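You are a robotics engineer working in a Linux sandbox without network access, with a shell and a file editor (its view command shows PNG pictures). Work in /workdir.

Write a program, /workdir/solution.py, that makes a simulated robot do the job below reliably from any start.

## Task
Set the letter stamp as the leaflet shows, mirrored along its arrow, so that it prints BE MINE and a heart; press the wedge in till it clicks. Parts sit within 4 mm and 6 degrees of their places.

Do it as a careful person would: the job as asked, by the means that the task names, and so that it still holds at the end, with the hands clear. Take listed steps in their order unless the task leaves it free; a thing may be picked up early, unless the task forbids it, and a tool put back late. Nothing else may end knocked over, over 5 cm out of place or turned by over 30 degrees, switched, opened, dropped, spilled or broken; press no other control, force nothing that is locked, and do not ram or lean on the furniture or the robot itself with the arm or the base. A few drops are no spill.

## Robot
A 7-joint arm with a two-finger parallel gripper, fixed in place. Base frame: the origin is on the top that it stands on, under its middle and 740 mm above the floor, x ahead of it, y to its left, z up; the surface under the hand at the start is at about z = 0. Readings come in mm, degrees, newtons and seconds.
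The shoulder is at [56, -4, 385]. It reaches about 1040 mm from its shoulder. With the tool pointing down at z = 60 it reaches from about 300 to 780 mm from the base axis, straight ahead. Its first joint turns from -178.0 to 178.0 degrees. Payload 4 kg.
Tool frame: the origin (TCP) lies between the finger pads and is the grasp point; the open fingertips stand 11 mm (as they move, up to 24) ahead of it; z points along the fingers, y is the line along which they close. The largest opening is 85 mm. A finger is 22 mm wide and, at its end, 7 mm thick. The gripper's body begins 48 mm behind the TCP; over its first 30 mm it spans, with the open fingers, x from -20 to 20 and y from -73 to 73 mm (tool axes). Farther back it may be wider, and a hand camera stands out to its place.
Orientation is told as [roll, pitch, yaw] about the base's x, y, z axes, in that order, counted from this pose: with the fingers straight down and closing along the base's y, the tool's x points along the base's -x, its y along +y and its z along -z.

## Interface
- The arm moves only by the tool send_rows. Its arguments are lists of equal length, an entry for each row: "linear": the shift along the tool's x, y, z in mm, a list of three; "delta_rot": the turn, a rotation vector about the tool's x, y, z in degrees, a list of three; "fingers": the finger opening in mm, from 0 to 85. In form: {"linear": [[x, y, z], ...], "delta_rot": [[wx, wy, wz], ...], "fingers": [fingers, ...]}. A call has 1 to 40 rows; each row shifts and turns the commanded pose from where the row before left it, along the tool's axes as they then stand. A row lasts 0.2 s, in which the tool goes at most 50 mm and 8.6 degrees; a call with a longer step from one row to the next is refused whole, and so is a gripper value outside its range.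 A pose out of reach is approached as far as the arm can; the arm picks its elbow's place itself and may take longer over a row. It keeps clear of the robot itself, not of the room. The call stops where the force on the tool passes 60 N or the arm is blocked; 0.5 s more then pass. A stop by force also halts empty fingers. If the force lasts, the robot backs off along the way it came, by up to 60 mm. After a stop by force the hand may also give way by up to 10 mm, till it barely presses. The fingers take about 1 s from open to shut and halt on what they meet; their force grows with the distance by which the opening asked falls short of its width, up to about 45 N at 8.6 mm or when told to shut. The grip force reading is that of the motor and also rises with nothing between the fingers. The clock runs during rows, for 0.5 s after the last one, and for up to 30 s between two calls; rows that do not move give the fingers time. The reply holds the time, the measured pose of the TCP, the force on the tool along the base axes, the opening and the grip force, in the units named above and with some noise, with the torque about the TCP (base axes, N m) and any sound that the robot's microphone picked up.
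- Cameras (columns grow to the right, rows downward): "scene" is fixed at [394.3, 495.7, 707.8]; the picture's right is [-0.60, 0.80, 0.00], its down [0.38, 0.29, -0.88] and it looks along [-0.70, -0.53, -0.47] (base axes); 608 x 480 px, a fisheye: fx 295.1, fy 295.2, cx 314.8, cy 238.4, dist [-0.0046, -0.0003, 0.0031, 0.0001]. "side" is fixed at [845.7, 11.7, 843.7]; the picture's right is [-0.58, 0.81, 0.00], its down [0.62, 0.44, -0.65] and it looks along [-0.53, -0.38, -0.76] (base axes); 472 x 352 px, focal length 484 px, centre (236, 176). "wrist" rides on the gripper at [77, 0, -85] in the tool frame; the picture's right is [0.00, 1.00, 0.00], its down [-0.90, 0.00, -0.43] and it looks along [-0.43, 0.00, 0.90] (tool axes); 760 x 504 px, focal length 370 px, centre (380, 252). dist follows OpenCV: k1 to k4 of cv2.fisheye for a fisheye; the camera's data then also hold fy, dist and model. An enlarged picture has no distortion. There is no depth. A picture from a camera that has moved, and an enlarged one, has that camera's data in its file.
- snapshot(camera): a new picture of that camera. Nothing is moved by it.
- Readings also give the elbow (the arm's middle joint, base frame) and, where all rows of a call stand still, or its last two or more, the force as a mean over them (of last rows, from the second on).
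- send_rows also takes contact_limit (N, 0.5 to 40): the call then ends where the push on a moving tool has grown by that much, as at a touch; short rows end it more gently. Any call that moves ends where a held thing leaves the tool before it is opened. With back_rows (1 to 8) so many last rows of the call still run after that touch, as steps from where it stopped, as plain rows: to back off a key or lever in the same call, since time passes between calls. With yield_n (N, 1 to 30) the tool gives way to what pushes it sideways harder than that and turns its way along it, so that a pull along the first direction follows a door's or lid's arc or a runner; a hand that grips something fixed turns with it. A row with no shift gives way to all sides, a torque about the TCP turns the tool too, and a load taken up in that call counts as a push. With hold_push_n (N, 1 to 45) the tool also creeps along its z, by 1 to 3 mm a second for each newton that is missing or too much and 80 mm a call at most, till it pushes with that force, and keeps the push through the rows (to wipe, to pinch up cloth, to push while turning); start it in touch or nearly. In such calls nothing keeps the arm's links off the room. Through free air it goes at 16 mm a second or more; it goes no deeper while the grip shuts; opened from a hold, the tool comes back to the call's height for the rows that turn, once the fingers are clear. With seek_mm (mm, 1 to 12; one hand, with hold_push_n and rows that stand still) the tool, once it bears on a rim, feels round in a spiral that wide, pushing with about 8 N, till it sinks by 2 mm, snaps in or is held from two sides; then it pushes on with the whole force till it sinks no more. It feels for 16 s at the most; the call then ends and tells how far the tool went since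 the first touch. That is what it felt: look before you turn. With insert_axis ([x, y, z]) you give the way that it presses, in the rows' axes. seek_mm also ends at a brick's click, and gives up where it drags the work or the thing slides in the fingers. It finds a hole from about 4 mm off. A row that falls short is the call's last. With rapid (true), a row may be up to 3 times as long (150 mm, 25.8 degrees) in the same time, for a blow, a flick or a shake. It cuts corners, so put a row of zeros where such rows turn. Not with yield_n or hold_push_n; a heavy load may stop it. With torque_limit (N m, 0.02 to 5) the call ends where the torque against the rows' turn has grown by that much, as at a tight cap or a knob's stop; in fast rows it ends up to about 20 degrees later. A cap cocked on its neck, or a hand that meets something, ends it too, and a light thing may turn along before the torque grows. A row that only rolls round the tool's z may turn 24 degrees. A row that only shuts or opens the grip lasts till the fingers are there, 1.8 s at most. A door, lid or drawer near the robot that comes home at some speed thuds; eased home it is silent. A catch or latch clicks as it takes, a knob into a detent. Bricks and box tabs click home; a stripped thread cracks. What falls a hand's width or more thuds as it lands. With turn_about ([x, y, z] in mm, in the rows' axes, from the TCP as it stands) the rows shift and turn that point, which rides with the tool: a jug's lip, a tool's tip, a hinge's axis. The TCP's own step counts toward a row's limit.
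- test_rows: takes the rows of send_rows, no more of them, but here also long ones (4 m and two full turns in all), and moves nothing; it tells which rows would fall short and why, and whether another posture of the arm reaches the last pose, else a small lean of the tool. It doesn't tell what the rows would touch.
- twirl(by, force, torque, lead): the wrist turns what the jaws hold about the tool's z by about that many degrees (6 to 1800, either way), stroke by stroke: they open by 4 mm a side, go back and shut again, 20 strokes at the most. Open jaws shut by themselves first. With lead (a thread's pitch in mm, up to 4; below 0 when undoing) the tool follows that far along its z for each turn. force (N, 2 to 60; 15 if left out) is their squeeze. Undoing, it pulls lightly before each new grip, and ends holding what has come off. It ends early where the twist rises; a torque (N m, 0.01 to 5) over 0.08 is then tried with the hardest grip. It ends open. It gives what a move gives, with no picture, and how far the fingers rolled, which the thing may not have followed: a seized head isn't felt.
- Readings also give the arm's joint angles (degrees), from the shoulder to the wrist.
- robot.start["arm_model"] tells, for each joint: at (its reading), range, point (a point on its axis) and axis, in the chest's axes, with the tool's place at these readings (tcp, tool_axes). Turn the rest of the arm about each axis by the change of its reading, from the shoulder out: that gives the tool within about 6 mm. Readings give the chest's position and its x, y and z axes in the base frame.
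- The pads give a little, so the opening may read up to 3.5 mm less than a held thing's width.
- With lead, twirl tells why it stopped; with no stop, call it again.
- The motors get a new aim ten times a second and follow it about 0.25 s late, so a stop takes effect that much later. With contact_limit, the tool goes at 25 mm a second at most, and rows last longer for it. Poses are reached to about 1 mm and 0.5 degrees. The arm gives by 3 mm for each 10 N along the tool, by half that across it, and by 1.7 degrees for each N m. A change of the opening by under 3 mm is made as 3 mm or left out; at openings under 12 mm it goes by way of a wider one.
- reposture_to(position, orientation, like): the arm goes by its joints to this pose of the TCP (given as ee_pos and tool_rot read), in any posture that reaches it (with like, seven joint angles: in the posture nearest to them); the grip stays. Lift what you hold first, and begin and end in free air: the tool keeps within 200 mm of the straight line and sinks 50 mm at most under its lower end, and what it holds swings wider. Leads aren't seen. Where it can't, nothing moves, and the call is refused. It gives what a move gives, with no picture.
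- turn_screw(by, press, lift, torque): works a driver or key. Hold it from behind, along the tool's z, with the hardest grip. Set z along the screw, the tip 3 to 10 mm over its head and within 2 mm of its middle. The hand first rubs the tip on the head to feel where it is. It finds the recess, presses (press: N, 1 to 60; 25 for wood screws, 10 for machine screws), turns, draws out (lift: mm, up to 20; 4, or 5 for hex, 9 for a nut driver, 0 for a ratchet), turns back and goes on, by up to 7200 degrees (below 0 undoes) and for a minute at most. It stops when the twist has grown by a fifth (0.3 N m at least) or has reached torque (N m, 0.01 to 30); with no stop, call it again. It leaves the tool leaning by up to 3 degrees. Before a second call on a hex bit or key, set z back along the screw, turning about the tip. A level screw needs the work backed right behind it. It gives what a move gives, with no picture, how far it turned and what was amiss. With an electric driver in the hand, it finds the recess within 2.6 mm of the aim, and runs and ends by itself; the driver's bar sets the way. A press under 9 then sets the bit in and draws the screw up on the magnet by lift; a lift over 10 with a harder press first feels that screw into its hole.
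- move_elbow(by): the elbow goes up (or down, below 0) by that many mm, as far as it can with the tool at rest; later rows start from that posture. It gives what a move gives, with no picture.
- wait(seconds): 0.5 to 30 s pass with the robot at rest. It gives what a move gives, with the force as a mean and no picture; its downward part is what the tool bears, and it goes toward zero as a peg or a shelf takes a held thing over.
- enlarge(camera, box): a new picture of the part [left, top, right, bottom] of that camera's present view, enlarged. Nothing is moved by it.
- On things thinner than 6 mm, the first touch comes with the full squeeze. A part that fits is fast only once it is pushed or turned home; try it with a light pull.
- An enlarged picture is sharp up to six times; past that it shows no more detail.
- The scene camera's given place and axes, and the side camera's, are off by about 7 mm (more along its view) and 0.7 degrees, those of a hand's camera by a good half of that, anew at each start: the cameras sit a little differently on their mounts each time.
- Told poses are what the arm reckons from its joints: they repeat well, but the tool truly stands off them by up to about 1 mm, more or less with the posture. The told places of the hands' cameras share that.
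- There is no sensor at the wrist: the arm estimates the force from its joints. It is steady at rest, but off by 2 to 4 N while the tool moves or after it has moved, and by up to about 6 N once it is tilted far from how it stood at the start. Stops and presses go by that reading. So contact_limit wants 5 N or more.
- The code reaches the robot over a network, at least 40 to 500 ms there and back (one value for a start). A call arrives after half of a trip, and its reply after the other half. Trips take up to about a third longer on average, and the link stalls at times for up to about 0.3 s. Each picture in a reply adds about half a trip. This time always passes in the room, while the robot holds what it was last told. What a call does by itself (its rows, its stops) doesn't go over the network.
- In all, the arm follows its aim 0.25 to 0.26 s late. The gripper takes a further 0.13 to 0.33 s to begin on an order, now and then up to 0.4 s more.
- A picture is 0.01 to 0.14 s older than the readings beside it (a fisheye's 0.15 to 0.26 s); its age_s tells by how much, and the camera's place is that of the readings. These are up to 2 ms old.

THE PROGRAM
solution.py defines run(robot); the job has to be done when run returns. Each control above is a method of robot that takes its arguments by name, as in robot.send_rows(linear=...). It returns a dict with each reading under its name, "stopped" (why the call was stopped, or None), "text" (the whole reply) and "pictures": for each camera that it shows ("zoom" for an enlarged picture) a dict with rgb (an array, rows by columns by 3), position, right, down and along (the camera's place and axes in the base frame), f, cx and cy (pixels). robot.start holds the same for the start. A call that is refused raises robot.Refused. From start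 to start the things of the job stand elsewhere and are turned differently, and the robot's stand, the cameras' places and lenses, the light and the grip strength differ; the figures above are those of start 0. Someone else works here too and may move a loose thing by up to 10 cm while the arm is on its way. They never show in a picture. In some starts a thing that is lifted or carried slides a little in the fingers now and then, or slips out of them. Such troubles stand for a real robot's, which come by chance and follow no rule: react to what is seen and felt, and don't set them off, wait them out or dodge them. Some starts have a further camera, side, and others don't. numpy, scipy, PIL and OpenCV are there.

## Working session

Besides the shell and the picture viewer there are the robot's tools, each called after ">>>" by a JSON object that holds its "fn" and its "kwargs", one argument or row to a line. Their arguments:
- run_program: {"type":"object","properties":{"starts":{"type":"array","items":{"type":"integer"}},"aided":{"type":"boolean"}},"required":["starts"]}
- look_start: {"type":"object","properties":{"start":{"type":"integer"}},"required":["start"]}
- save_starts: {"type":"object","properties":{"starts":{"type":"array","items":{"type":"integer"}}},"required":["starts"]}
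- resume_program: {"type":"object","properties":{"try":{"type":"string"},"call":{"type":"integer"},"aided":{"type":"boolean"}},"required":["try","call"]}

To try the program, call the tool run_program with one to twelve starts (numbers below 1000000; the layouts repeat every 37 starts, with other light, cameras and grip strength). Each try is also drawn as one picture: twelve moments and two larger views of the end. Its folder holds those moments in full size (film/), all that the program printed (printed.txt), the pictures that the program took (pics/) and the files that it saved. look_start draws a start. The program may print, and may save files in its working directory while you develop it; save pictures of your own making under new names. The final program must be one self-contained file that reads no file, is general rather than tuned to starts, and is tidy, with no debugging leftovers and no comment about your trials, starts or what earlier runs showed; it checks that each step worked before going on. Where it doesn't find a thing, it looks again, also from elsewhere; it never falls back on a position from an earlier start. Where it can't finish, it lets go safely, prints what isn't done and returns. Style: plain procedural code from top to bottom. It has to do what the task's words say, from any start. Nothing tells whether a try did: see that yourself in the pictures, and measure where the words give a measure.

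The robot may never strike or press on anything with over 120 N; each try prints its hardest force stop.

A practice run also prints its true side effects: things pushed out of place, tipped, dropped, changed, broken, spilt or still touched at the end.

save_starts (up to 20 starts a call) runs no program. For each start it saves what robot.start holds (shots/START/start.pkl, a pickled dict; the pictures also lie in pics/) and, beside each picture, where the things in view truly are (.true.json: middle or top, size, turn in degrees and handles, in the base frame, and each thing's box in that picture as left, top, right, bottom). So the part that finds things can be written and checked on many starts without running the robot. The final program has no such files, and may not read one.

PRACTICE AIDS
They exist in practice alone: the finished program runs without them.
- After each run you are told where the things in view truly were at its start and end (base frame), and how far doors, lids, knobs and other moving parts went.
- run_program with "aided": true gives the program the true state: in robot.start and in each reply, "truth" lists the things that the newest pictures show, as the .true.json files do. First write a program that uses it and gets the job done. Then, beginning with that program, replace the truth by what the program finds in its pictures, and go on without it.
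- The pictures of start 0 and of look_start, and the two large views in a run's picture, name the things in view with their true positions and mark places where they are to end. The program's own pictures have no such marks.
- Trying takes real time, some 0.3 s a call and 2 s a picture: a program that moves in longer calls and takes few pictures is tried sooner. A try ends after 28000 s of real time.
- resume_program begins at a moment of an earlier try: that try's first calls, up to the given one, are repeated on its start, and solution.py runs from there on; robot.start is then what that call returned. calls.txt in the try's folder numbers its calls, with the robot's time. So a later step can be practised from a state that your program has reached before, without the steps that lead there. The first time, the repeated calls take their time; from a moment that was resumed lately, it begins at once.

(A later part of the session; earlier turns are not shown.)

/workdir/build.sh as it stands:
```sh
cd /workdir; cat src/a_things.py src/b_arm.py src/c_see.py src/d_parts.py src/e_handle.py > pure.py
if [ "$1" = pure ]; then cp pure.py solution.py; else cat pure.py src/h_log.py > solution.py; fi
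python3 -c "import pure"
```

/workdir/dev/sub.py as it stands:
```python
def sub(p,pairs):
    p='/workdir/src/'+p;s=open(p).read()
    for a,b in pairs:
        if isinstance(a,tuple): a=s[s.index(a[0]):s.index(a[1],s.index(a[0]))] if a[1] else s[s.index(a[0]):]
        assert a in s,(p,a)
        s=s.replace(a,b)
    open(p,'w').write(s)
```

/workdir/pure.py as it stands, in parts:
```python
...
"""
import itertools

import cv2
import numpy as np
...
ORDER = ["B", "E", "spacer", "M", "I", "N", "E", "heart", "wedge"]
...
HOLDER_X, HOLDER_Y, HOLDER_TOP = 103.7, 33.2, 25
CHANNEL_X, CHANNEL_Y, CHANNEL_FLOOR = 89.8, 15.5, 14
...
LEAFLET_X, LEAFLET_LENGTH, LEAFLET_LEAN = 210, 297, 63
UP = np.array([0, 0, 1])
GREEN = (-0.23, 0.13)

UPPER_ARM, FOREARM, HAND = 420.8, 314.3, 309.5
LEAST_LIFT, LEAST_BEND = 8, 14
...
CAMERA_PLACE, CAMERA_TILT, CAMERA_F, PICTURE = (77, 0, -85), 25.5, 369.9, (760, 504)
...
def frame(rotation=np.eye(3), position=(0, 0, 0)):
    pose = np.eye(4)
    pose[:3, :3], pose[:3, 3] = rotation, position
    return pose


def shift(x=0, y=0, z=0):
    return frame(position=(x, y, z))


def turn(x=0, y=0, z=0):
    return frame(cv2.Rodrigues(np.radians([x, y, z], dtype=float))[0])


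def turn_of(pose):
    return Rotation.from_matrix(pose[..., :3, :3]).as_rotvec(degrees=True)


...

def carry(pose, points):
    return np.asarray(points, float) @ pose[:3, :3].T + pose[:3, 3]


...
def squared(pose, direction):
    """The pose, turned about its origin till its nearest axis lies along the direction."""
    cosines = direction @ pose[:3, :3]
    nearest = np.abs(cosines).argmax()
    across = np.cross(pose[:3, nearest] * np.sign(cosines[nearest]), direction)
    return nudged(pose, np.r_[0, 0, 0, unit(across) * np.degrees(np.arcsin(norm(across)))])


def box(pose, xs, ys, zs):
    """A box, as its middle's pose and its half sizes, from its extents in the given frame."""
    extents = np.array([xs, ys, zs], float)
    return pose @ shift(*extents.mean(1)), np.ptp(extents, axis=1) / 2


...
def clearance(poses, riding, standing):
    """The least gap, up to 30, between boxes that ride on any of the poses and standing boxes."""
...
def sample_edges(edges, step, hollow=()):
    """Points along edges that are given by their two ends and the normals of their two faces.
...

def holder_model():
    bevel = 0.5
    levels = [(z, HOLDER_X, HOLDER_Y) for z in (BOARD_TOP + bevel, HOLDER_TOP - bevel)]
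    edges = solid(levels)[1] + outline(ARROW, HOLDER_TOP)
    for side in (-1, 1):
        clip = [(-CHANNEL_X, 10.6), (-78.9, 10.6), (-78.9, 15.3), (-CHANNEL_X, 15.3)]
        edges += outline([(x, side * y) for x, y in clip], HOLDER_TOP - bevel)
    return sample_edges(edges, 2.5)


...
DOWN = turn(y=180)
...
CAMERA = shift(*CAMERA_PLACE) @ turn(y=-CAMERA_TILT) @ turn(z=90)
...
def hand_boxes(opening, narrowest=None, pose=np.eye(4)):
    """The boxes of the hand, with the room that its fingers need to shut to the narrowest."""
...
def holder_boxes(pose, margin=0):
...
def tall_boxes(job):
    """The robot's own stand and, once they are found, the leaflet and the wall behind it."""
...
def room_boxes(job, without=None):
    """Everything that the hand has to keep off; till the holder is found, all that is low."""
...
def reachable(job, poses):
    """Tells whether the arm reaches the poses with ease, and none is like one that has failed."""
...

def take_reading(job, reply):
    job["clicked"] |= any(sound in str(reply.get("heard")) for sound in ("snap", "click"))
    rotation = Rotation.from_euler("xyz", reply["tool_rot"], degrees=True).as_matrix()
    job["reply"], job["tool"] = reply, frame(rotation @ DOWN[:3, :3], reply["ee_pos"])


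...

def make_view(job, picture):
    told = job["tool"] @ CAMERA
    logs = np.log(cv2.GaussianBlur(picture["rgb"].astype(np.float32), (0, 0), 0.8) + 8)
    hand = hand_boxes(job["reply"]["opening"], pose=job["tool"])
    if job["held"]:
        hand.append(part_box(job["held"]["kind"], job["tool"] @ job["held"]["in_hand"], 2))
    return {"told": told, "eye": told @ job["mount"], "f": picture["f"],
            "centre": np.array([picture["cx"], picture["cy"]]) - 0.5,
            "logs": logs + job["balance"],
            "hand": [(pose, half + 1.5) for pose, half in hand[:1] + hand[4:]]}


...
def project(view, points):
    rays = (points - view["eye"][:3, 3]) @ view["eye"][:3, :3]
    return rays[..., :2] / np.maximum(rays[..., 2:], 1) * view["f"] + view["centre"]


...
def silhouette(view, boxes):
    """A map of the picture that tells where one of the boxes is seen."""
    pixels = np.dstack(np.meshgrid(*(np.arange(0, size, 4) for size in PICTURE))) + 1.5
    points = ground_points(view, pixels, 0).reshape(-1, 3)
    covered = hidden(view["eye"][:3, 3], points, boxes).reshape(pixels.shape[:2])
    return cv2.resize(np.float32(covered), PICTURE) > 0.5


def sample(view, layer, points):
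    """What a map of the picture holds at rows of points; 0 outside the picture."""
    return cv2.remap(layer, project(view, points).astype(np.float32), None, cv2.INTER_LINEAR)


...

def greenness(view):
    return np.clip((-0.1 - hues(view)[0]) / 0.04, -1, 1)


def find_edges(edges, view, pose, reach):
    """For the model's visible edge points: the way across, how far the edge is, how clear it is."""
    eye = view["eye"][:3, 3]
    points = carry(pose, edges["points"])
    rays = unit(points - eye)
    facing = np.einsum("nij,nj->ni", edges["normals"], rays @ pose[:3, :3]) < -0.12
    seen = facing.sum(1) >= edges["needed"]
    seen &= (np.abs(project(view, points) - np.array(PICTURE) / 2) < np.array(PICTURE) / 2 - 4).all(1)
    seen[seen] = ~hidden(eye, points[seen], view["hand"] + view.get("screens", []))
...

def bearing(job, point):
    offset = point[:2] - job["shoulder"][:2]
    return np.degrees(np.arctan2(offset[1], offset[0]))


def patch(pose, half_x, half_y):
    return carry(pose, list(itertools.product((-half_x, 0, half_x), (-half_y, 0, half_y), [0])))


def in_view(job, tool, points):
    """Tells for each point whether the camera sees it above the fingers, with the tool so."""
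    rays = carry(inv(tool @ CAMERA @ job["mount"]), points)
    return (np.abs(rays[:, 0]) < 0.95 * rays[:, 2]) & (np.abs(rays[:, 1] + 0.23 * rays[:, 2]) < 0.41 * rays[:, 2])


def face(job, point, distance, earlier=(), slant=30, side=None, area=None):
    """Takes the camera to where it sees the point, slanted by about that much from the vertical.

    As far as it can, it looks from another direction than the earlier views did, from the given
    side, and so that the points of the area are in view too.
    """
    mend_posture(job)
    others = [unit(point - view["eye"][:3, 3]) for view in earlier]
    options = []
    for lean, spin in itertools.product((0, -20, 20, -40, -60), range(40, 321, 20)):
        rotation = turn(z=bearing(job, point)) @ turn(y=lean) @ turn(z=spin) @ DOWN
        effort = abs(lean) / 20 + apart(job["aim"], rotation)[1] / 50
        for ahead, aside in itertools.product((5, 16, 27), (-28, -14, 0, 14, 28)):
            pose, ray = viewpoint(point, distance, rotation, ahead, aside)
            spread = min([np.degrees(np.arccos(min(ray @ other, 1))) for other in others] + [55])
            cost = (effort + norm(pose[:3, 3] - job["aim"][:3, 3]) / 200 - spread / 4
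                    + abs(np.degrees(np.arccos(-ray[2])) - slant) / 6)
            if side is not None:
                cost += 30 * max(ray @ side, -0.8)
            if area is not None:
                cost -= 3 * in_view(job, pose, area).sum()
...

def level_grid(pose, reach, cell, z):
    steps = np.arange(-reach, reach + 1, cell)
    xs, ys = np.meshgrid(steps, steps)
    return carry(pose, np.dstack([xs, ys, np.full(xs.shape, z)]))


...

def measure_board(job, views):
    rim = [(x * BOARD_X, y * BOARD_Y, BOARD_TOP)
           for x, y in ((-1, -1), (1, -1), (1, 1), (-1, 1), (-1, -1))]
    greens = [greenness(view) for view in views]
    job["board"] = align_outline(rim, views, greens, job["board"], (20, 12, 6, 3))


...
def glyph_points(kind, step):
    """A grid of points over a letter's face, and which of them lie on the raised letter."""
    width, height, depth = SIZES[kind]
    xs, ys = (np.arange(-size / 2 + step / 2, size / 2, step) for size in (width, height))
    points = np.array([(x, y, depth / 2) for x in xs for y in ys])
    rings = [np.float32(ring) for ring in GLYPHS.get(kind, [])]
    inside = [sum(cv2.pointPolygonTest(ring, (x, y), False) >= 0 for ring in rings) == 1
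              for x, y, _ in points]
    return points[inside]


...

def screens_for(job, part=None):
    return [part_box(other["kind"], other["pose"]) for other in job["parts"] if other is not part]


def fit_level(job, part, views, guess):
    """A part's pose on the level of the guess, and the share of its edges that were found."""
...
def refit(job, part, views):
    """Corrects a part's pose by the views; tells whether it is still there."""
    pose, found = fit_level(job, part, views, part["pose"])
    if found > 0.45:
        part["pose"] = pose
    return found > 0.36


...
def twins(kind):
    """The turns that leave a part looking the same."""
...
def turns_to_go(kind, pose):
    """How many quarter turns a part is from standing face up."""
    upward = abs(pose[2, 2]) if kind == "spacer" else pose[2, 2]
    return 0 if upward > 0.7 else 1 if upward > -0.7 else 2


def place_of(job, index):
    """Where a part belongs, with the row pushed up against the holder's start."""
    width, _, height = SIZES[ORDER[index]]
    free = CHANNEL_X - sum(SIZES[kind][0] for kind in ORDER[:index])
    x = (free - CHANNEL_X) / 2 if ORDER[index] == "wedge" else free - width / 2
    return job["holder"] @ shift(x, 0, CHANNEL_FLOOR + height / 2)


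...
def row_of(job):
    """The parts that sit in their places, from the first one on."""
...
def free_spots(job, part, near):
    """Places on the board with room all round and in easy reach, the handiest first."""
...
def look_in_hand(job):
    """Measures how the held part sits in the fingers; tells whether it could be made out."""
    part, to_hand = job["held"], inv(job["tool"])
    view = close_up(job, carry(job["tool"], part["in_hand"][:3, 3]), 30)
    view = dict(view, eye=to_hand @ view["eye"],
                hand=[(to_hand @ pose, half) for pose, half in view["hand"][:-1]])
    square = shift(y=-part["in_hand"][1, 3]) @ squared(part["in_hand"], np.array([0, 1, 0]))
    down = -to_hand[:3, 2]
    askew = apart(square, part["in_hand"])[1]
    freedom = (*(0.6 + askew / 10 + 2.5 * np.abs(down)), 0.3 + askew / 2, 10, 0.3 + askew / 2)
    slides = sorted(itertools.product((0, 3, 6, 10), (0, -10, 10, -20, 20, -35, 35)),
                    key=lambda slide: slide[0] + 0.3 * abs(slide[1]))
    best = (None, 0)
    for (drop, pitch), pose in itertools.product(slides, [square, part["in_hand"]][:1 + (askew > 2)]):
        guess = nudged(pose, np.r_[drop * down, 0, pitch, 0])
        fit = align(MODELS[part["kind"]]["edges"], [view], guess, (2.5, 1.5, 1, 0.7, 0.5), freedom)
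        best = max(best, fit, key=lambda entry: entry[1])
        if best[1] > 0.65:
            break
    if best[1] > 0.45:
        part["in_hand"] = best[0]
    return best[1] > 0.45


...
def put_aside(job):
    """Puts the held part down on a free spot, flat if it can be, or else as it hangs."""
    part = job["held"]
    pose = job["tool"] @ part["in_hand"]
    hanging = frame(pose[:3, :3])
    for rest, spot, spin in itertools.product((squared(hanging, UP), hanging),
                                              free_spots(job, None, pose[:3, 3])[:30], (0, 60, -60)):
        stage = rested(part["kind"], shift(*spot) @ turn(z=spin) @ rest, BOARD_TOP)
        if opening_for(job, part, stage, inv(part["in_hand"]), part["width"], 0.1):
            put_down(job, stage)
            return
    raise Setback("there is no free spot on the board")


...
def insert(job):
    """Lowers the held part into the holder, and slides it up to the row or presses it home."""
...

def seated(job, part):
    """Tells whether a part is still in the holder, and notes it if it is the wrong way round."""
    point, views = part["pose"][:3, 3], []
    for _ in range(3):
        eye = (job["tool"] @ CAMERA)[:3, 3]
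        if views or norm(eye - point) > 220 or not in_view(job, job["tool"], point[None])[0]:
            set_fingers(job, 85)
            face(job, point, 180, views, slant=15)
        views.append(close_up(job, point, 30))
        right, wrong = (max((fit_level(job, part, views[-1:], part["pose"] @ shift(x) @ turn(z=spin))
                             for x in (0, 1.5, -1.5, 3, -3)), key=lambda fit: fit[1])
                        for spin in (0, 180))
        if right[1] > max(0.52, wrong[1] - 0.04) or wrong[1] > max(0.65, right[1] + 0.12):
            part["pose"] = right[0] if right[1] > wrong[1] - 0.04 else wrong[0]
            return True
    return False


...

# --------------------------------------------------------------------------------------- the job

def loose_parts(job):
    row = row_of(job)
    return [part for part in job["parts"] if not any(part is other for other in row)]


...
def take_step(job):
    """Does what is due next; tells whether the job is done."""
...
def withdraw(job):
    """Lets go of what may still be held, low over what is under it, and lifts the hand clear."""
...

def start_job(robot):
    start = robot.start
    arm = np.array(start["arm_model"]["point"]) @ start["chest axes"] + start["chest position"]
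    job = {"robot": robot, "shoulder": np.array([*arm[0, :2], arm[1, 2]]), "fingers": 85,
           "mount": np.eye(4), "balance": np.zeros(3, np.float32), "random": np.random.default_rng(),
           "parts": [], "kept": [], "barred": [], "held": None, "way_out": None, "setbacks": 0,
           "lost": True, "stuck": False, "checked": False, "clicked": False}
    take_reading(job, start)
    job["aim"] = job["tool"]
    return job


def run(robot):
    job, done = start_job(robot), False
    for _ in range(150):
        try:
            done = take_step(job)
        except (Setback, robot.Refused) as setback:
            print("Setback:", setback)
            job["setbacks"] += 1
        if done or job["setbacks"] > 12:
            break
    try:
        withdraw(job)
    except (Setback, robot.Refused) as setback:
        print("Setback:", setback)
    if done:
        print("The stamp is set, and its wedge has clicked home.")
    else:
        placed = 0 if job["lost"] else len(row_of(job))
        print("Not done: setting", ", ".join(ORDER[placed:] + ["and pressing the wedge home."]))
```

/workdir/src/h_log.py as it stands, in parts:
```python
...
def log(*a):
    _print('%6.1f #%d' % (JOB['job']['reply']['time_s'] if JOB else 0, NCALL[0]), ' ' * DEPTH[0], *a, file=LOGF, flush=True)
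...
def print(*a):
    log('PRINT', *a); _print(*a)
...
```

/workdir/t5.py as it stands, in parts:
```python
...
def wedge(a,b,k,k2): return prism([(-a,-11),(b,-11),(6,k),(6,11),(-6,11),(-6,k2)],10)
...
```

```bash
cd /workdir; sed -n '/TEST DROP spacer/,/#400/p' runs/026_start33/log.txt | grep -v fit_level | cut -c1-200 | head -80;  grep -B12 -A12 "pop" runs/026_start17/log.txt | cut -c1-200
```

```text
 392.6 #256   PRINT Setback: TEST DROP spacer [-11.8  -1.9   0. ]
 396.6 #258   ! insert the spacer slipped out of the fingers
 396.6 #258  PRINT Setback: the spacer slipped out of the fingers
 396.6 #258  LOOP
 396.6 #258  > look_round  [29.7 -2.  -0. ]
 403.2 #263   strange_spots [[35.3 -4.8 15. ]]
 403.2 #263   > examine  [35.3 -4.8 15. ]
 410.8 #269    recognise [spacer@[30.4 -1.5 29.5] y-8.4 t155.6 f0.78 c485 m2.25 | spacer@[30.2 -1.5 29.8] y-8.3 t24.3 f0.76 c489 m2.24 | spacer@[30.2 -1.6 29.5] y171.1 t24.7 f0.79 c467 m2.21]
 410.8 #269  LOOP
 410.8 #269  staging_plan plan w30 o50 stage [33.3 96.2 18. ] y11.3 t180.0
 410.8 #269  > pick_up  spacer@[30.4 -1.5 29.5] y-8.4 t155.6 plan w30 o50 stage [33.3 96.2 18. ] y11.3 t180.0
 438.8 #278   strange_spots []
 447.1 #282   lower 1.0 [-0.8, -0.7, 2.1] None
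 454.2 #286   ! pick_up the fingers did not get hold of the spacer
 454.2 #286  PRINT Setback: the fingers did not get hold of the spacer
 454.2 #286  LOOP
 460.4 #289  > look_round  [31.1 -1.8 29.5]
 467.9 #295   strange_spots [[27.3 -0.8 15. ]]
 467.9 #295   > examine  [27.3 -0.8 15. ]
 481.3 #304    recognise [spacer@[30.7 -3.2 29.8] y169.0 t152.0 f0.74 c504 m2.21 | spacer@[30.7 -3.2 29.9] y-11.0 t152.1 f0.74 c503 m2.21 | spacer@[31.1 -3.1 30.2] y-12.7 t25.0 f0.54 c530 m2.09]
 481.3 #304  LOOP
 481.3 #304  staging_plan plan w30 o40 stage [-2.7 96.2 18. ] y-150.6 t180.0
 481.3 #304  > pick_up  spacer@[30.7 -3.2 29.8] y169.0 t152.0 plan w30 o40 stage [-2.7 96.2 18. ] y-150.6 t180.0
 507.8 #313   strange_spots []
 516.2 #317   lower 0.5 [-1.5, -1.8, 1.3] None
 519.0 #320   STOP stopped in row 1: the held thing left the tool; the  [-2.4, -1.8, 3.7] 15.5
 522.3 #321   ! pick_up the fingers did not get hold of the spacer
 522.3 #321  PRINT Setback: the fingers did not get hold of the spacer
 522.3 #321  LOOP
 526.9 #324  > look_round  [31.  -3.2 29.8]
 533.5 #329   strange_spots [[25.3 -6.8 15. ] | [-144.8  153.2   15. ] | [-270.6 -148.9   15. ]]
 533.5 #329   > examine  [25.3 -6.8 15. ]
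 549.7 #339    recognise [spacer@[30.9 -4.4 29.6] y170.0 t148.8 f0.76 c531 m2.36 | spacer@[30.9 -4.4 29.6] y-10.0 t31.1 f0.76 c532 m2.35 | spacer@[29.8 -3.3 27.8] y134.6 t112.7 f0.41 c469 m1.82]
 549.7 #339   > examine  [-270.6 -148.9   15. ]
 555.6 #343   > examine  [-144.8  153.2   15. ]
 563.3 #347    POSTURE [ 56.  47.  46. 116. -54.  39. -68.]
 572.4 #352  LOOP
 572.4 #352  staging_plan plan w14 o43 stage [ 69.4 -93.7  18. ] y-162.4 t180.0
 572.4 #352  > pick_up  spacer@[30.9 -4.4 29.6] y170.0 t148.8 plan w14 o43 stage [ 69.4 -93.7  18. ] y-162.4 t180.0
 619.9 #364   strange_spots []
 625.8 #366   lower 1.1 [-1.9, -0.4, 1.0] None
 633.1 #371  > put_down  [ 69.4 -93.7  18. ] y-162.4 t180.0
 651.4 #380   in hand True [0.  0.2 0.5] [18.4  1.  15.1] 0.95 14.0
 660.2 #384   lower 0.5 [-0.6, -0.7, 3.8] None
 668.5 #390   > examine  [ 69.4 -93.7  18. ]
 680.9 #398    recognise [spacer@[ 69.5 -95.1  18.3] y-161.7 t1.6 f0.88 c359 m2.25 | spacer@[ 69.5 -95.1  18.3] y18.3 t1.6 f0.87 c359 m2.25 | spacer@[ 69.5 -95.1  18.4] y-161.8 t179.5 f0.86 c361 m2.24
 680.9 #398  LOOP
1181.4 #913   > examine  [-164.9   -0.6   18. ]
1203.8 #927    recognise [wedge@[-165.4   -0.8   18.6] y-98.7 t0.2 f0.85 c289 m2.25 | wedge@[-165.4   -0.8   18.6] y81.3 t0.2 f0.85 c289 m2.25 | wedge@[-165.6   -0.8   23.7] y81.0 t178.8 f0.36 c299 m1
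1203.8 #927  LOOP
1203.8 #927  > pick_up  wedge@[-165.4   -0.8   19. ] y-98.7 t0.0 plan w20 o36 stage False
1218.4 #936   fit_level wedge [-165.4   -0.4   19. ] y-98.9 t0.0 0.89
1218.4 #937   strange_spots []
1225.4 #941   lower 0.6 [2.1, -1.2, -0.2] None
1231.6 #946  > insert 
1236.7 #950   track_holder 0.90
1236.7 #951   in hand True [ 0.2 -0.   1. ] [ 0.  -0.8 -0. ] 0.72 20.2
1242.8 #955   lower 1.0 [1.8, 0.2, 0.9] None
1245.0 #957   TEXT ['heard: snap'] snap
1247.1 #958   TEXT ['heard: pop'] pop
1250.1 #959   TEXT ['heard: snap'] snap
1255.3 #963   fit_level wedge [-84.2   0.4  25. ] y-0.7 t0.0 0.68
1255.3 #963   fit_level wedge [-84.2   0.4  25. ] y-0.8 t0.0 0.68
1255.3 #963   fit_level wedge [-84.2   0.4  25. ] y-0.8 t0.0 0.68
1255.3 #963   fit_level wedge [-80.5   0.4  25. ] y-0.5 t0.0 0.36
1255.3 #963   fit_level wedge [-84.2   0.4  25. ] y-0.8 t0.0 0.68
1255.3 #963   fit_level wedge [-84.2   0.4  25. ] y179.2 t0.0 0.68
1255.3 #963   fit_level wedge [-84.2   0.4  25. ] y179.2 t0.0 0.68
1255.3 #963   fit_level wedge [-84.3   0.4  25. ] y179.5 t0.0 0.69
1255.3 #963   fit_level wedge [-80.5   0.4  25. ] y179.5 t0.0 0.37
1255.3 #963   fit_level wedge [-84.3   0.4  25. ] y179.2 t0.0 0.68
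1255.3 #963  LOOP
```

```bash
cd /workdir; sed -n '950,965p' runs/026_start17/calls.txt | cut -c1-260; grep -l "pop" runs/*/log.txt; ls runs/026_start17; for d in runs/02[3456]*; do echo $d $(grep TEXT $d/log.txt | awk '{print $2,$NF}' | tr '\n' ' '); done
```

```text
950 1236.8 s snapshot
951 1236.9 s enlarge
952 1238.1 s send_rows
953 1239.2 s send_rows
954 1240.4 s send_rows
955 1242.8 s send_rows
956 1245.0 s send_rows
957 1247.1 s send_rows
958 1250.1 s send_rows
959 1251.8 s send_rows
960 1252.8 s send_rows
961 1254.0 s send_rows
962 1255.3 s send_rows
963 1255.4 s enlarge
964 1257.3 s send_rows
965 1258.3 s send_rows
runs/026_start17/log.txt
calls.txt
film
film.png
log.txt
out.pkl
pics
printed.txt
solution.py
runs/023_start10 #595 snap
runs/023_start3 #771 snap
runs/023_start32 #634 snap
runs/023_start36 #653 snap
runs/023_start4 #591 snap
runs/024_start0 #716 snap
runs/024_start1 #743 snap
runs/024_start11 #583 snap
runs/024_start2 #624 snap
runs/024_start5
runs/024_start6 #705 snap
runs/024_start7 #531 snap
runs/024_start9 #651 snap
runs/025_start12 #600 snap
runs/025_start13 #506 snap
runs/025_start14 #510 snap
runs/025_start18 #587 snap
runs/025_start19 #785 snap
runs/025_start24 #773 snap
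runs/025_start25 #663 snap
runs/025_start26 #735 snap
runs/026_start15 #1181 snap
runs/026_start17 #957 snap #958 pop #959 snap
runs/026_start30 #680 snap
runs/026_start33 #907 snap
```

```bash
cd /workdir; cat dev/resume.py; cat dev/sub.py; cat dev/sum.py; cat dev/smoke.py | head -30
```

```text
import sys,pickle,base64,os
run,call=sys.argv[1],int(sys.argv[2]);o=pickle.load(open('runs/'+run+'/out.pkl','rb'))
if call in o.get('states',{}): st=o['states'][call]
else: st=[v for v in o['views'] if v['call']==call][0]['state']; print('view state',list(o.get('states',{})))
job=pickle.loads(st)
if len(sys.argv)>3: exec(sys.argv[3])
print([p['kind'] for p in job['parts']])
os.system('sh build.sh');open('solution.py','a').write('\nRESUME=%r\n'%base64.b64encode(pickle.dumps(job)))
def sub(p,pairs):
    p='/workdir/src/'+p;s=open(p).read()
    for a,b in pairs:
        if isinstance(a,tuple): a=s[s.index(a[0]):s.index(a[1],s.index(a[0]))] if a[1] else s[s.index(a[0]):]
        assert a in s,(p,a)
        s=s.replace(a,b)
    open(p,'w').write(s)
import sys,glob,re,pickle
for d in sorted(glob.glob('runs/%s_*'%sys.argv[1])):
    L=open(d+'/log.txt').read().split('\n')
    print('==',d[5:],'picks',sum('> pick_up' in l for l in L),'stages',sum('> put_down' in l for l in L),'exam',sum('> examine' in l for l in L))
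    for l in L:
        show=any(k in l for k in ('PRINT Set','REPOSTURE','SHORT','press_wedge','PRINT Not','Error'))
        if 'TEXT' in l and "['heard: snap']" not in l: show=True
        if 'POSTURE' in l and abs(float(l.split('[')[1].split()[2].strip('.]')))>65: show=True
        m=re.search(r'in hand (\w+) \[(.*?)\] \[(.*?)\] (\S+)',l)
        if m:
            a,b=[max(abs(float(x)) for x in m.group(i).split()) for i in (2,3)]
            if m.group(1)=='False' or a>2 or b>5 or float(m.group(4))<.6: show=True
        m=re.search(r' lower (\S+)',l)
        if m and float(m.group(1))>2.5: show=True
        if show: print(l[:150])
import runpy,pickle,os,numpy as np,sys
os.chdir('/tmp')
st=pickle.load(open('/workdir/shots/0/start.pkl','rb'))
class Stop(BaseException):pass
class R:
    start=st;n=0
    class Refused(Exception):pass
    def __getattr__(s,name):
        def f(**k):
            s.n+=1
            if s.n>6: raise Stop
            return dict(st,stopped=None,text='')
        return f
try: runpy.run_path('/workdir/solution.py')['run'](R())
except Stop: print('smoke ok')
```

```bash
cd /workdir; cat > solution.py <<'E'
import numpy as np
def run(robot):
    def go(n,f=8,**k):
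        r=robot.send_rows(linear=[[0,0,0]]*n,delta_rot=[[0,0,0]]*n,fingers=[f]*n,**k)
        print(n,k,r['time_s'],r['ee_pos'],r['wrist_force'],r['opening'],r.get('heard'),r['stopped'])
        return r
    print(robot.start['ee_pos'],robot.start['wrist_force'])
    for force in (12,20,28,36):
        if go(8,hold_push_n=force).get('heard'): break
    for i in range(6): go(2,hold_push_n=4)
    r=go(1,30); print(r['text']); go(2,30)
E
```

```text
(no output)
```

>>> {"fn": "resume_program", "kwargs": {
  "try": "026_start17",
  "call": 955,
  "aided": true
}}

```text
start 17: the program ran to its end; ended at 1255 s after 10 calls; force stops 0; side effects: none; picture: runs/027_start17/film.png
truly, at the start (base frame, mm): letter b block middle [517.0, 306.0, 20.0], turned -59.0 degrees; letter e block middle [315.0, 102.0, 20.0], turned 143.0 degrees; dark spacer block middle [309.0, 15.0, 18.0], turned -161.0 degrees; letter m block middle [419.0, -74.0, 20.0], turned -18.0 degrees; letter i block middle [453.0, 207.0, 20.0], turned -9.0 degrees; letter n block middle [358.0, 130.0, 20.0], turned 6.0 degrees; letter e block middle [489.0, -11.0, 20.0], turned -74.0 degrees; heart block middle [289.0, -175.0, 20.0], turned -132.0 degrees; yellow wedge middle [533.0, 257.0, 14.0], turned -158.0 degrees; stamp holder middle [457.0, 68.0, 17.0], turned -135.0 degrees; green project board middle [458.0, 69.0, 4.0], turned -135.0 degrees; letter o block middle [646.0, 115.0, 20.0], turned -145.0 degrees
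truly, at the end (base frame, mm): letter b block middle [401.0, 12.0, 26.0], turned -135.0 degrees; letter e block middle [484.0, 95.0, 26.0], turned -135.0 degrees; dark spacer block middle [426.0, 37.0, 24.0], turned -135.0 degrees; letter m block middle [442.0, 53.0, 26.0], turned -135.0 degrees; letter i block middle [457.0, 68.0, 26.0], turned 45.0 degrees; letter n block middle [470.0, 80.0, 26.0], turned -135.0 degrees; letter e block middle [415.0, 26.0, 26.0], turned -135.0 degrees; heart block middle [501.0, 112.0, 26.0], turned -135.0 degrees; yellow wedge middle [516.0, 127.0, 25.0], turned -136.0 degrees; stamp holder middle [457.0, 68.0, 17.0], turned -135.0 degrees; green project board middle [458.0, 69.0, 4.0], turned -135.0 degrees; letter o block middle [646.0, 115.0, 20.0], turned -145.0 degrees; letter stamp leaflet middle [627.0, -141.0, 133.0], turned -135.0 degrees; letter l block middle [218.0, -37.0, 20.0], turned -123.0 degrees
[519.3, 130.6, 53.5] [1.8, 0.2, 0.9]
8 {'hold_push_n': 12} 1245.0 [519.7, 130.6, 52.6] [-1.6, -0.8, 11.8] 20.2 None None
8 {'hold_push_n': 20} 1247.1 [519.6, 130.7, 51.6] [-4.3, -0.9, 19.4] 20.2 snap None
2 {'hold_push_n': 4} 1248.1 [519.5, 130.7, 51.6] [0.0, 0.0, 4.9] 20.2 None None
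2 {'hold_push_n': 4} 1249.0 [519.6, 130.8, 51.5] [0.0, -0.1, 5.7] 20.2 pop None
2 {'hold_push_n': 4} 1250.0 [519.6, 130.8, 51.5] [0.4, 0.2, 3.7] 20.2 None None
2 {'hold_push_n': 4} 1250.9 [519.7, 130.8, 51.5] [0.3, 0.1, 3.6] 20.2 None None
2 {'hold_push_n': 4} 1251.9 [519.7, 130.8, 51.5] [-0.1, 0.2, 5.6] 20.2 None None
2 {'hold_push_n': 4} 1252.9 [519.7, 130.8, 51.5] [0.3, 0.3, 3.8] 20.2 None None
1 {} 1254.2 [519.7, 130.7, 50.3] [0.9, 0.3, 1.2] 29.9 snap None
time_s: 1254.2
ee_pos: [519.7, 130.7, 50.3]
tool_rot: [0.3, 0.5, -135.0]
wrist_force: [0.9, 0.3, 1.2]
mean force: [0.76, 0.36, 2.14]
torque: [-0.1, 0.12, -0.01]
opening: 29.9
finger_force: 0.0
joint angles: [11.6, 52.9, -6.3, 100.7, 11.3, 26.5, 19.4]
elbow: [389.0, 62.0, 639.1]
joints allow a turn about the tool's z of: [260.0, -200.0]
chest position: [0.0, 0.2, 384.9]
chest axes: [[1.0, 0.0, 0.0], [0.0, 1.0, 0.0], [0.0, 0.0, 1.0]]
heard: snap
2 {} 1255.2 [519.7, 130.7, 50.5] [1.0, 0.5, 1.2] 29.9 None None
```

```bash
cd /workdir; sh build.sh pure; awk 'length>100{print FILENAME": "FNR": "length": "$0}' src/[a-e]_*.py; python3 -m pyflakes pure.py 2>&1 | head; python3 - <<'E'
import ast,collections,re
s=open('/workdir/pure.py').read();t=ast.parse(s)
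names=[n.name for n in t.body if isinstance(n,(ast.FunctionDef,ast.ClassDef))]
for n in t.body:
    if isinstance(n,ast.Assign): names+=[x.id for x in ast.walk(n.targets[0]) if isinstance(x,ast.Name)]
print([n for n in names if len(re.findall(r'\b%s\b'%n,s))<2])
print([n.name for n in t.body if isinstance(n,ast.FunctionDef) and not ast.get_docstring(n)])
print(collections.Counter(re.findall(r'job\["(\w+)"\]',s)))
E
```

```text
src/b_arm.py: 91: 103:         twist, bend, roll = np.degrees([0, np.arcsin(hand[0, 2]), np.arctan2(hand[1, 0], -hand[1, 1])])
src/b_arm.py: 143: 103:         job["aim"] = aims[-1] if distance < 1.5 and angle < 1 and not reply["stopped"] else job["tool"]
src/c_see.py: 73: 102:     seen &= (np.abs(project(view, points) - np.array(PICTURE) / 2) < np.array(PICTURE) / 2 - 4).all(1)
src/c_see.py: 150: 114:     return (np.abs(rays[:, 0]) < 0.95 * rays[:, 2]) & (np.abs(rays[:, 1] + 0.23 * rays[:, 2]) < 0.41 * rays[:, 2])
src/c_see.py: 216: 102:         gains = np.float32([GREEN[0] - np.median(red[green]), 0, np.median(yellow[green]) - GREEN[1]])
src/c_see.py: 230: 105:         evidence = 0.8 * evidence + sample(view, greenness(view) * ~silhouette(view, view["hand"]), grid)
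src/c_see.py: 248: 111:     evidence = np.where(on_board, -sample(view, greenness(view) * ~silhouette(view, view["hand"]), grid), -0.5)
src/c_see.py: 324: 104:     edges = sample_edges([(start, end, [(0, 0, 1)] * 2) for start, end in zip(corners, corners[1:])], 8)
src/d_parts.py: 97: 106:         lens = np.array([[view["f"], 0, view["centre"][0]], [0, view["f"], view["centre"][1]], [0, 0, 1]])
src/d_parts.py: 100: 106:             u, v, depth = (cameras[:, i, :3] @ np.float32(points.T) + cameras[:, i, 3:] for i in range(3))
src/d_parts.py: 171: 101:     screens += [box(job["holder"], (-CHANNEL_X - 2, -77), (9 * side, 17 * side), (0, HOLDER_TOP + 1))
src/d_parts.py: 233: 105:             if count == 1 and norm(part["pose"][:2, 3] - point[:2]) < 35 and not refit(job, part, views):
src/e_handle.py: 95: 102:         if (pose @ twin)[2, 2] < 0.7 or not reachable(job, [place_of(job, ORDER.index(kind)) @ held]):
src/e_handle.py: 128: 103:                 cost = (10 * turns_to_go(kind, rest) - 0.2 * depth + (side / 5) ** 2 + 2 * (depth < -3)
src/e_handle.py: 149: 101:     others = tall_boxes(job) + holder_boxes(job["holder"], 90 * job["lost"]) + screens_for(job, part)
src/e_handle.py: 242: 102:     for (drop, pitch), pose in itertools.product(slides, [square, part["in_hand"]][:1 + (askew > 2)]):
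src/e_handle.py: 292: 101:                                               free_spots(job, None, pose[:3, 3])[:30], (0, 60, -60)):
src/e_handle.py: 342: 104:         if tool[2, 2] > -0.96 or clearance([tool], hand_boxes(part["width"] + 2), room_boxes(job)) < -1:
src/e_handle.py: 374: 101:         right, wrong = (max((fit_level(job, part, views[-1:], part["pose"] @ shift(x) @ turn(z=spin))
src/e_handle.py: 544: 101:            "mount": np.eye(4), "balance": np.zeros(3, np.float32), "random": np.random.default_rng(),
python3.13: No module named pyflakes
['run']
['frame', 'shift', 'turn', 'turn_of', 'yaw_of', 'unit', 'carry', 'stacked', 'holder_model', 'part_box', 'holder_boxes', 'board_box', 'take_reading', 'set_fingers', 'make_view', 'snapshot', 'project', 'greenness', 'bearing', 'patch', 'level_grid', 'measure_board', 'forget', 'screens_for', 'loose_parts', 'start_job', 'run']
Counter({'aim': 32, 'tool': 22, 'holder': 20, 'board': 16, 'held': 16, 'parts': 15, 'reply': 12, 'doubts': 9, 'way_out': 8, 'barred': 7, 'clicked': 6, 'stuck': 6, 'checked': 6, 'lost': 6, 'leaflet': 5, 'random': 5, 'setbacks': 5, 'robot': 5, 'mount': 5, 'examined': 5, 'leaflet_width': 4, 'shoulder': 4, 'fingers': 4, 'balance': 3, 'blocked': 3, 'kept': 2})
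```

View /workdir/runs/026_start17/film.png

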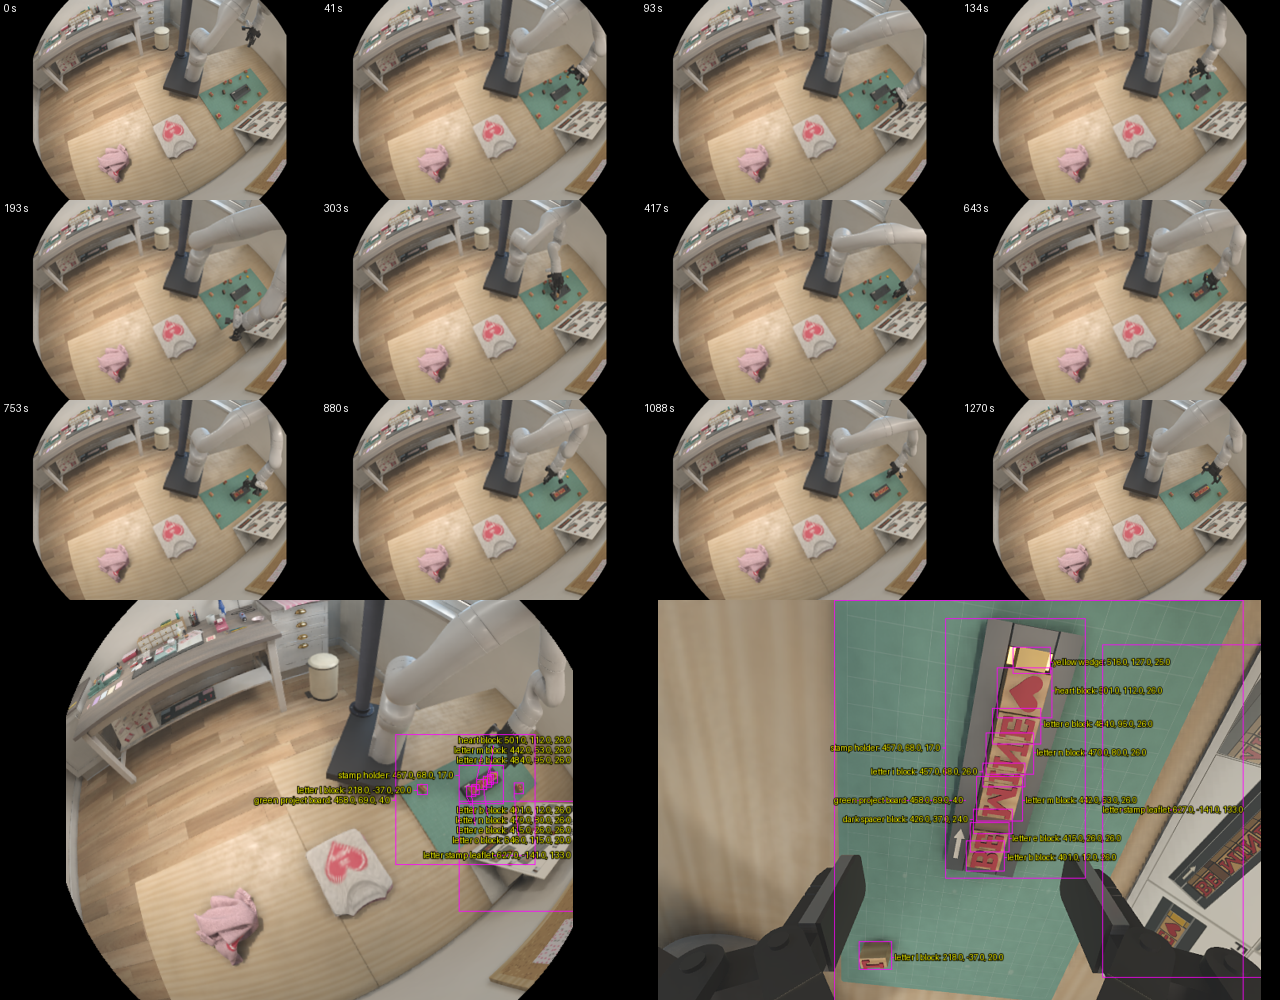

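```bash
cd /workdir; cp -r src dev/src_v1; python3 - <<'E'
import sys; sys.path.insert(0,'dev')
from sub import sub
sub('a_things.py',[
('import itertools\n','import itertools\nimport re\n'),
('''def shift(x=0, y=0, z=0):
''','''def shift(x=0, y=0, z=0):
'''),
('''def turn(x=0, y=0, z=0):
''','''def turn(x=0, y=0, z=0):
    """The pose that is turned by this rotation vector."""
'''),
('''def turn_of(pose):
''','''def turn_of(pose):
    """The rotation vector of a pose."""
'''),
('''def carry(pose, points):
''','''def carry(pose, points):
    """Points that are given in the pose's frame, as seen from outside it."""
'''),
('''def holder_model():
''','''def holder_model():
    """The edges of the holder's body, of its arrow and of the clips that take the wedge."""
'''),
('''UP = np.array([0, 0, 1])
GREEN = (-0.23, 0.13)

''','''BOARD_HUES = (-0.23, 0.13)
UP = np.array([0, 0, 1])

'''),
])
sub('b_arm.py',[
('''        twist, bend, roll = np.degrees([0, np.arcsin(hand[0, 2]), np.arctan2(hand[1, 0], -hand[1, 1])])
''','''        twist, bend, roll = np.degrees([0, np.arcsin(hand[0, 2]),
                                        np.arctan2(hand[1, 0], -hand[1, 1])])
'''),
('''        job["aim"] = aims[-1] if distance < 1.5 and angle < 1 and not reply["stopped"] else job["tool"]
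''','''        reached = distance < 1.5 and angle < 1 and not reply["stopped"]
        job["aim"] = aims[-1] if reached else job["tool"]
'''),
('''def take_reading(job, reply):
    job["clicked"] |= any(sound in str(reply.get("heard")) for sound in ("snap", "click"))
''','''def take_reading(job, reply):
    """Notes the tool's pose, and whether the wedge was heard to snap in or to pop out again."""
    for sound in re.findall("snap|click|pop", str(reply.get("heard"))):
        job["clicked"] = sound != "pop"
'''),
])
sub('c_see.py',[
('''def make_view(job, picture):
''','''def make_view(job, picture):
    """A picture's logarithms, with the camera's pose and the boxes of what the hand hides."""
'''),
('''def greenness(view):
''','''def greenness(view):
    """A map that tells, from -1 to 1, where the picture has the board's colour."""
'''),
('''def find_edges(edges''','''def open_green(view):
    """Like greenness, but 0 where the hand is in the way."""
    return greenness(view) * ~silhouette(view, view["hand"])


def find_edges(edges'''),
('''    seen &= (np.abs(project(view, points) - np.array(PICTURE) / 2) < np.array(PICTURE) / 2 - 4).all(1)
''','''    half = np.array(PICTURE) / 2
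    seen &= (np.abs(project(view, points) - half) < half - 4).all(1)
'''),
('''    rays = carry(inv(tool @ CAMERA @ job["mount"]), points)
    return (np.abs(rays[:, 0]) < 0.95 * rays[:, 2]) & (np.abs(rays[:, 1] + 0.23 * rays[:, 2]) < 0.41 * rays[:, 2])
''','''    right, down, ahead = carry(inv(tool @ CAMERA @ job["mount"]), points).T
    return (np.abs(right) < 0.95 * ahead) & (np.abs(down + 0.23 * ahead) < 0.41 * ahead)
'''),
('''        gains = np.float32([GREEN[0] - np.median(red[green]), 0, np.median(yellow[green]) - GREEN[1]])
''','''        gains = np.float32([BOARD_HUES[0] - np.median(red[green]), 0,
                            np.median(yellow[green]) - BOARD_HUES[1]])
'''),
('''sample(view, greenness(view) * ~silhouette(view, view["hand"]), grid)''','sample(view, open_green(view), grid)'),
('''    edges = sample_edges([(start, end, [(0, 0, 1)] * 2) for start, end in zip(corners, corners[1:])], 8)
''','''    edges = sample_edges([(start, end, [UP, UP]) for start, end in zip(corners, corners[1:])], 8)
'''),
('''def bearing(job, point):
''','''def bearing(job, point):
    """The angle by which the arm has to swing to face the point."""
'''),
('''def patch(pose, half_x, half_y):
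''','''def patch(pose, half_x, half_y):
    """Nine points over a rectangle round the pose."""
'''),
('''def level_grid(pose, reach, cell, z):
''','''def level_grid(pose, reach, cell, z):
    """A square grid of points round the pose, at the height z."""
'''),
('''def measure_board(job, views):
''','''def measure_board(job, views):
    """Corrects the board's pose by its rim."""
'''),
])
sub('d_parts.py',[
('"""A grid of points over a letter\'s face, and which of them lie on the raised letter."""','"""Those points of a grid over a part\'s face that lie on its raised letter."""'),
('''        lens = np.array([[view["f"], 0, view["centre"][0]], [0, view["f"], view["centre"][1]], [0, 0, 1]])
''','''        lens = np.diag([view["f"], view["f"], 1.0])
        lens[:2, 2] = view["centre"]
'''),
('''            u, v, depth = (cameras[:, i, :3] @ np.float32(points.T) + cameras[:, i, 3:] for i in range(3))
''','''            u, v, depth = (cameras[:, i, :3] @ np.float32(points.T) + cameras[:, i, 3:]
                           for i in range(3))
'''),
('''    screens += [box(job["holder"], (-CHANNEL_X - 2, -77), (9 * side, 17 * side), (0, HOLDER_TOP + 1))
                for side in (-1, 1)]
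''','''    for clip in ((9, 17), (-17, -9)):
        screens.append(box(job["holder"], (-CHANNEL_X - 2, -77), clip, (0, HOLDER_TOP + 1)))
'''),
('''            if count == 1 and norm(part["pose"][:2, 3] - point[:2]) < 35 and not refit(job, part, views):
''','''            near = norm(part["pose"][:2, 3] - point[:2]) < 35
            if count == 1 and near and not refit(job, part, views):
'''),
('''def screens_for(job, part=None):
''','''def screens_for(job, part=None):
    """The boxes of all known parts but the given one."""
'''),
])
sub('e_handle.py',[
('''    options = []
    for twin, spin in itertools.product(twins(kind), (0, 180)):
        held = middle @ turn(z=spin) @ DOWN
        if (pose @ twin)[2, 2] < 0.7 or not reachable(job, [place_of(job, ORDER.index(kind)) @ held]):
''','''    place, options = place_of(job, ORDER.index(kind)), []
    for twin, spin in itertools.product(twins(kind), (0, 180)):
        held = middle @ turn(z=spin) @ DOWN
        if (pose @ twin)[2, 2] < 0.7 or not reachable(job, [place @ held]):
'''),
('''                cost = (10 * turns_to_go(kind, rest) - 0.2 * depth + (side / 5) ** 2 + 2 * (depth < -3)
                        + (tilt / 45) ** 2 + ((tilt - roll) / 45) ** 2 + 0.4 * (axis != 1))
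''','''                cost = (10 * turns_to_go(kind, rest) - 0.2 * depth + 2 * (depth < -3)
                        + (side / 5) ** 2 + (tilt / 45) ** 2 + ((tilt - roll) / 45) ** 2
                        + 0.4 * (axis != 1))
'''),
('''    others = tall_boxes(job) + holder_boxes(job["holder"], 90 * job["lost"]) + screens_for(job, part)
''','''    others = tall_boxes(job) + screens_for(job, part)
    others += holder_boxes(job["holder"], 90 if job["lost"] else 0)
'''),
('''    best = (None, 0)
    for (drop, pitch), pose in itertools.product(slides, [square, part["in_hand"]][:1 + (askew > 2)]):
''','''    starts, best = [square, part["in_hand"]] if askew > 2 else [square], (None, 0)
    for (drop, pitch), pose in itertools.product(slides, starts):
'''),
('''    hanging = frame(pose[:3, :3])
    for rest, spot, spin in itertools.product((squared(hanging, UP), hanging),
                                              free_spots(job, None, pose[:3, 3])[:30], (0, 60, -60)):
''','''    hanging, spots = frame(pose[:3, :3]), free_spots(job, None, pose[:3, 3])[:30]
    for rest, spot, spin in itertools.product((squared(hanging, UP), hanging), spots, (0, 60, -60)):
'''),
('''        if tool[2, 2] > -0.96 or clearance([tool], hand_boxes(part["width"] + 2), room_boxes(job)) < -1:
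''','''        room = clearance([tool], hand_boxes(part["width"] + 2), room_boxes(job))
        if tool[2, 2] > -0.96 or room < -1:
'''),
(('''        right, wrong = (max((fit_level''','''        if right[1] > max(0.52'''),
'''        right, wrong = (fit_in_row(job, part, views[-1], spin) for spin in (0, 180))
'''),
('''def seated(job, part):
''','''def fit_in_row(job, part, view, spin):
    """Like fit_level, for a part that may sit a little farther along the holder, and turned."""
    guesses = [part["pose"] @ shift(x) @ turn(z=spin) for x in (0, 1.5, -1.5, 3, -3)]
    return max((fit_level(job, part, [view], guess) for guess in guesses), key=lambda fit: fit[1])


def seated(job, part):
'''),
('''def loose_parts(job):
''','''def loose_parts(job):
    """The known parts that are not in the row."""
'''),
(('def start_job(robot):',None),'''def start_job(robot):
    """All that the program keeps in mind."""
    start = robot.start
    arm = np.array(start["arm_model"]["point"]) @ start["chest axes"] + start["chest position"]
    job = {
        "robot": robot,
        "random": np.random.default_rng(),
        "shoulder": np.array([*arm[0, :2], arm[1, 2]]),
        "mount": np.eye(4),                     # how far the camera is off its told pose
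        "balance": np.zeros(3, np.float32),     # the camera's colour gains, as logarithms
        "fingers": 85,                          # the opening last asked for
        "held": None,                           # the part in the fingers
        "way_out": None,                        # the pose to draw back to from among the parts
        "parts": [],                            # the parts that are known to lie about or to be set
        "kept": [],                             # the row, in the holder's frame, while that is lost
        "examined": [],                         # places that have had a close look
        "doubts": [],                           # places that need a new look
        "blocked": [],                          # places where a part could not be put down
        "barred": [],                           # poses that the tool failed to come to
        "setbacks": 0,                          # how many there were since the last part was set
        "lost": True,                           # the holder has to be found
        "stuck": False,                         # the arm has to change its posture
        "checked": False,                       # the row was seen to be right as it now stands
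        "clicked": False,                       # the wedge was heard to click home
    }
    take_reading(job, start)
    job["aim"] = job["tool"]
    return job


def left_to_do(job):
    """Tells in words which steps of the job are not done."""
    placed = 0 if job["lost"] else len(row_of(job))
    steps = [f"setting the {kind}" for kind in ORDER[placed:]]
    if not job["clicked"]:
        steps.append("pressing the wedge home")
    return ", ".join(steps or ["checking the row"])


def run(robot):
    """Takes step after step, and goes on from a fresh look where one of them fails."""
    job, done = start_job(robot), False
    for _ in range(MOST_STEPS):
        try:
            done = take_step(job)
        except (Setback, robot.Refused) as setback:
            print("Setback:", setback)
            job["setbacks"] += 1
        if done or job["setbacks"] > MOST_SETBACKS:
            break
    try:
        withdraw(job)
    except (Setback, robot.Refused) as setback:
        print("Setback:", setback)
    if done:
        print("The stamp is set, and its wedge has clicked home.")
    else:
        print(f"Not done: {left_to_do(job)}.")
'''),
('''# --------------------------------------------------------------------------------------- the job

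''','''# --------------------------------------------------------------------------------------- the job

MOST_STEPS, MOST_SETBACKS = 150, 12


'''),
])
E
sh build.sh pure; awk 'length>100{print FILENAME": "FNR": "length": "$0}' src/[a-e]_*.py; python3 dev/smoke.py; grep -n "GREEN" pure.py; wc pure.py
```

```text
Setback: the arm fell short of its aim
smoke ok
 1811 10541 82431 pure.py
```

```bash
cd /workdir; grep -E "> pick_up" runs/025_start13/log.txt | cut -c1-110; c=$(grep -E "> pick_up  wedge" runs/025_start13/log.txt | tail -1 | sed 's/.*#\([0-9]*\).*/\1/'); echo $c; python3 dev/resume.py 025_start13 $c; cat >> solution.py <<'E'
_press = press; SKIP = [1]
def press(job):
    if SKIP: SKIP.pop(); log('PRINT Setback: TEST no press'); return
    _press(job)
E
```

```text
 174.6 #136  > pick_up  B@[ -71.3 -133.8   20. ] y-78.8 t0.0 plan w30 o46 stage False
 215.4 #167  > pick_up  E@[-86.4 139.3  19.8] y-62.5 t1.2 plan w30 o46 stage False
 254.8 #197  > pick_up  spacer@[197.8 -65.1  18. ] y-31.1 t180.0 plan w30 o46 stage False
 289.9 #225  > pick_up  spacer@[240.2 -33.4  18. ] y-36.0 t0.0 plan w30 o46 stage False
 327.2 #254  > pick_up  M@[-11.7 118.1  20. ] y-86.8 t0.0 plan w30 o46 stage False
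 368.6 #286  > pick_up  I@[ 139.  -119.9   20. ] y67.5 t0.0 plan w30 o46 stage False
 410.4 #317  > pick_up  N@[-12.  -93.3  20. ] y163.7 t0.0 plan w30 o46 stage False
 454.7 #351  > pick_up  E@[  33.8 -122.7   20. ] y-156.3 t0.0 plan w30 o46 stage False
 506.4 #386  > pick_up  heart@[132.9 -75.3  20. ] y-37.1 t0.0 plan w30 o46 stage False
 562.7 #435  > pick_up  wedge@[-241.8 -155.1    5.9] y122.2 t79.8 plan w20 o30 stage [-56.7 -96.8  19. ] y82.5
 620.4 #475  > pick_up  wedge@[-56.4 -95.5  19. ] y-97.4 t0.0 plan w20 o36 stage False
475
['O', 'L', 'B', 'E', 'spacer', 'M', 'I', 'N', 'E', 'heart', 'wedge']
```

>>> {"fn": "resume_program", "kwargs": {
  "try": "025_start13",
  "call": 475,
  "aided": true
}}

```text
start 13: the program ran to its end; ended at 719 s after 81 calls; force stops 0; side effects: none; picture: runs/028_start13/film.png
truly, at the start (base frame, mm): letter b block middle [554.0, 283.0, 20.0], turned 146.0 degrees; letter e block middle [487.0, 201.0, 20.0], turned 68.0 degrees; dark spacer block middle [413.0, 45.0, 18.0], turned 14.0 degrees; letter m block middle [690.0, 63.0, 20.0], turned 138.0 degrees; letter i block middle [415.0, 125.0, 20.0], turned -67.0 degrees; letter n block middle [541.0, 213.0, 20.0], turned 28.0 degrees; letter e block middle [758.0, 102.0, 20.0], turned 162.0 degrees; heart block middle [451.0, 97.0, 20.0], turned -172.0 degrees; yellow wedge middle [659.0, 419.0, 6.0], turned -13.0 degrees; stamp holder middle [598.0, 139.0, 17.0], turned -135.0 degrees; green project board middle [600.0, 140.0, 4.0], turned -135.0 degrees; letter o block middle [787.0, 186.0, 20.0], turned -145.0 degrees; letter l block middle [359.0, 34.0, 20.0], turned -123.0 degrees; letter stamp leaflet middle [796.0, -53.0,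 133.0], turned -135.0 degrees
truly, at the end (base frame, mm): letter b block middle [543.0, 83.0, 26.0], turned -135.0 degrees; letter e block middle [626.0, 166.0, 26.0], turned -135.0 degrees; dark spacer block middle [568.0, 108.0, 24.0], turned 45.0 degrees; letter m block middle [584.0, 124.0, 26.0], turned -135.0 degrees; letter i block middle [599.0, 138.0, 26.0], turned 45.0 degrees; letter n block middle [611.0, 151.0, 26.0], turned -135.0 degrees; letter e block middle [556.0, 97.0, 26.0], turned -135.0 degrees; heart block middle [642.0, 182.0, 26.0], turned -135.0 degrees; yellow wedge middle [657.0, 197.0, 25.0], turned 45.0 degrees; stamp holder middle [598.0, 138.0, 17.0], turned -135.0 degrees; green project board middle [600.0, 140.0, 4.0], turned -135.0 degrees; letter o block middle [787.0, 186.0, 20.0], turned -145.0 degrees; letter l block middle [359.0, 34.0, 20.0], turned -123.0 degrees; letter stamp leaflet middle [796.0, -53.0, 133.0], turned -135.0 degrees
The stamp is set, and its wedge has clicked home.
row 9 cpu 4
```

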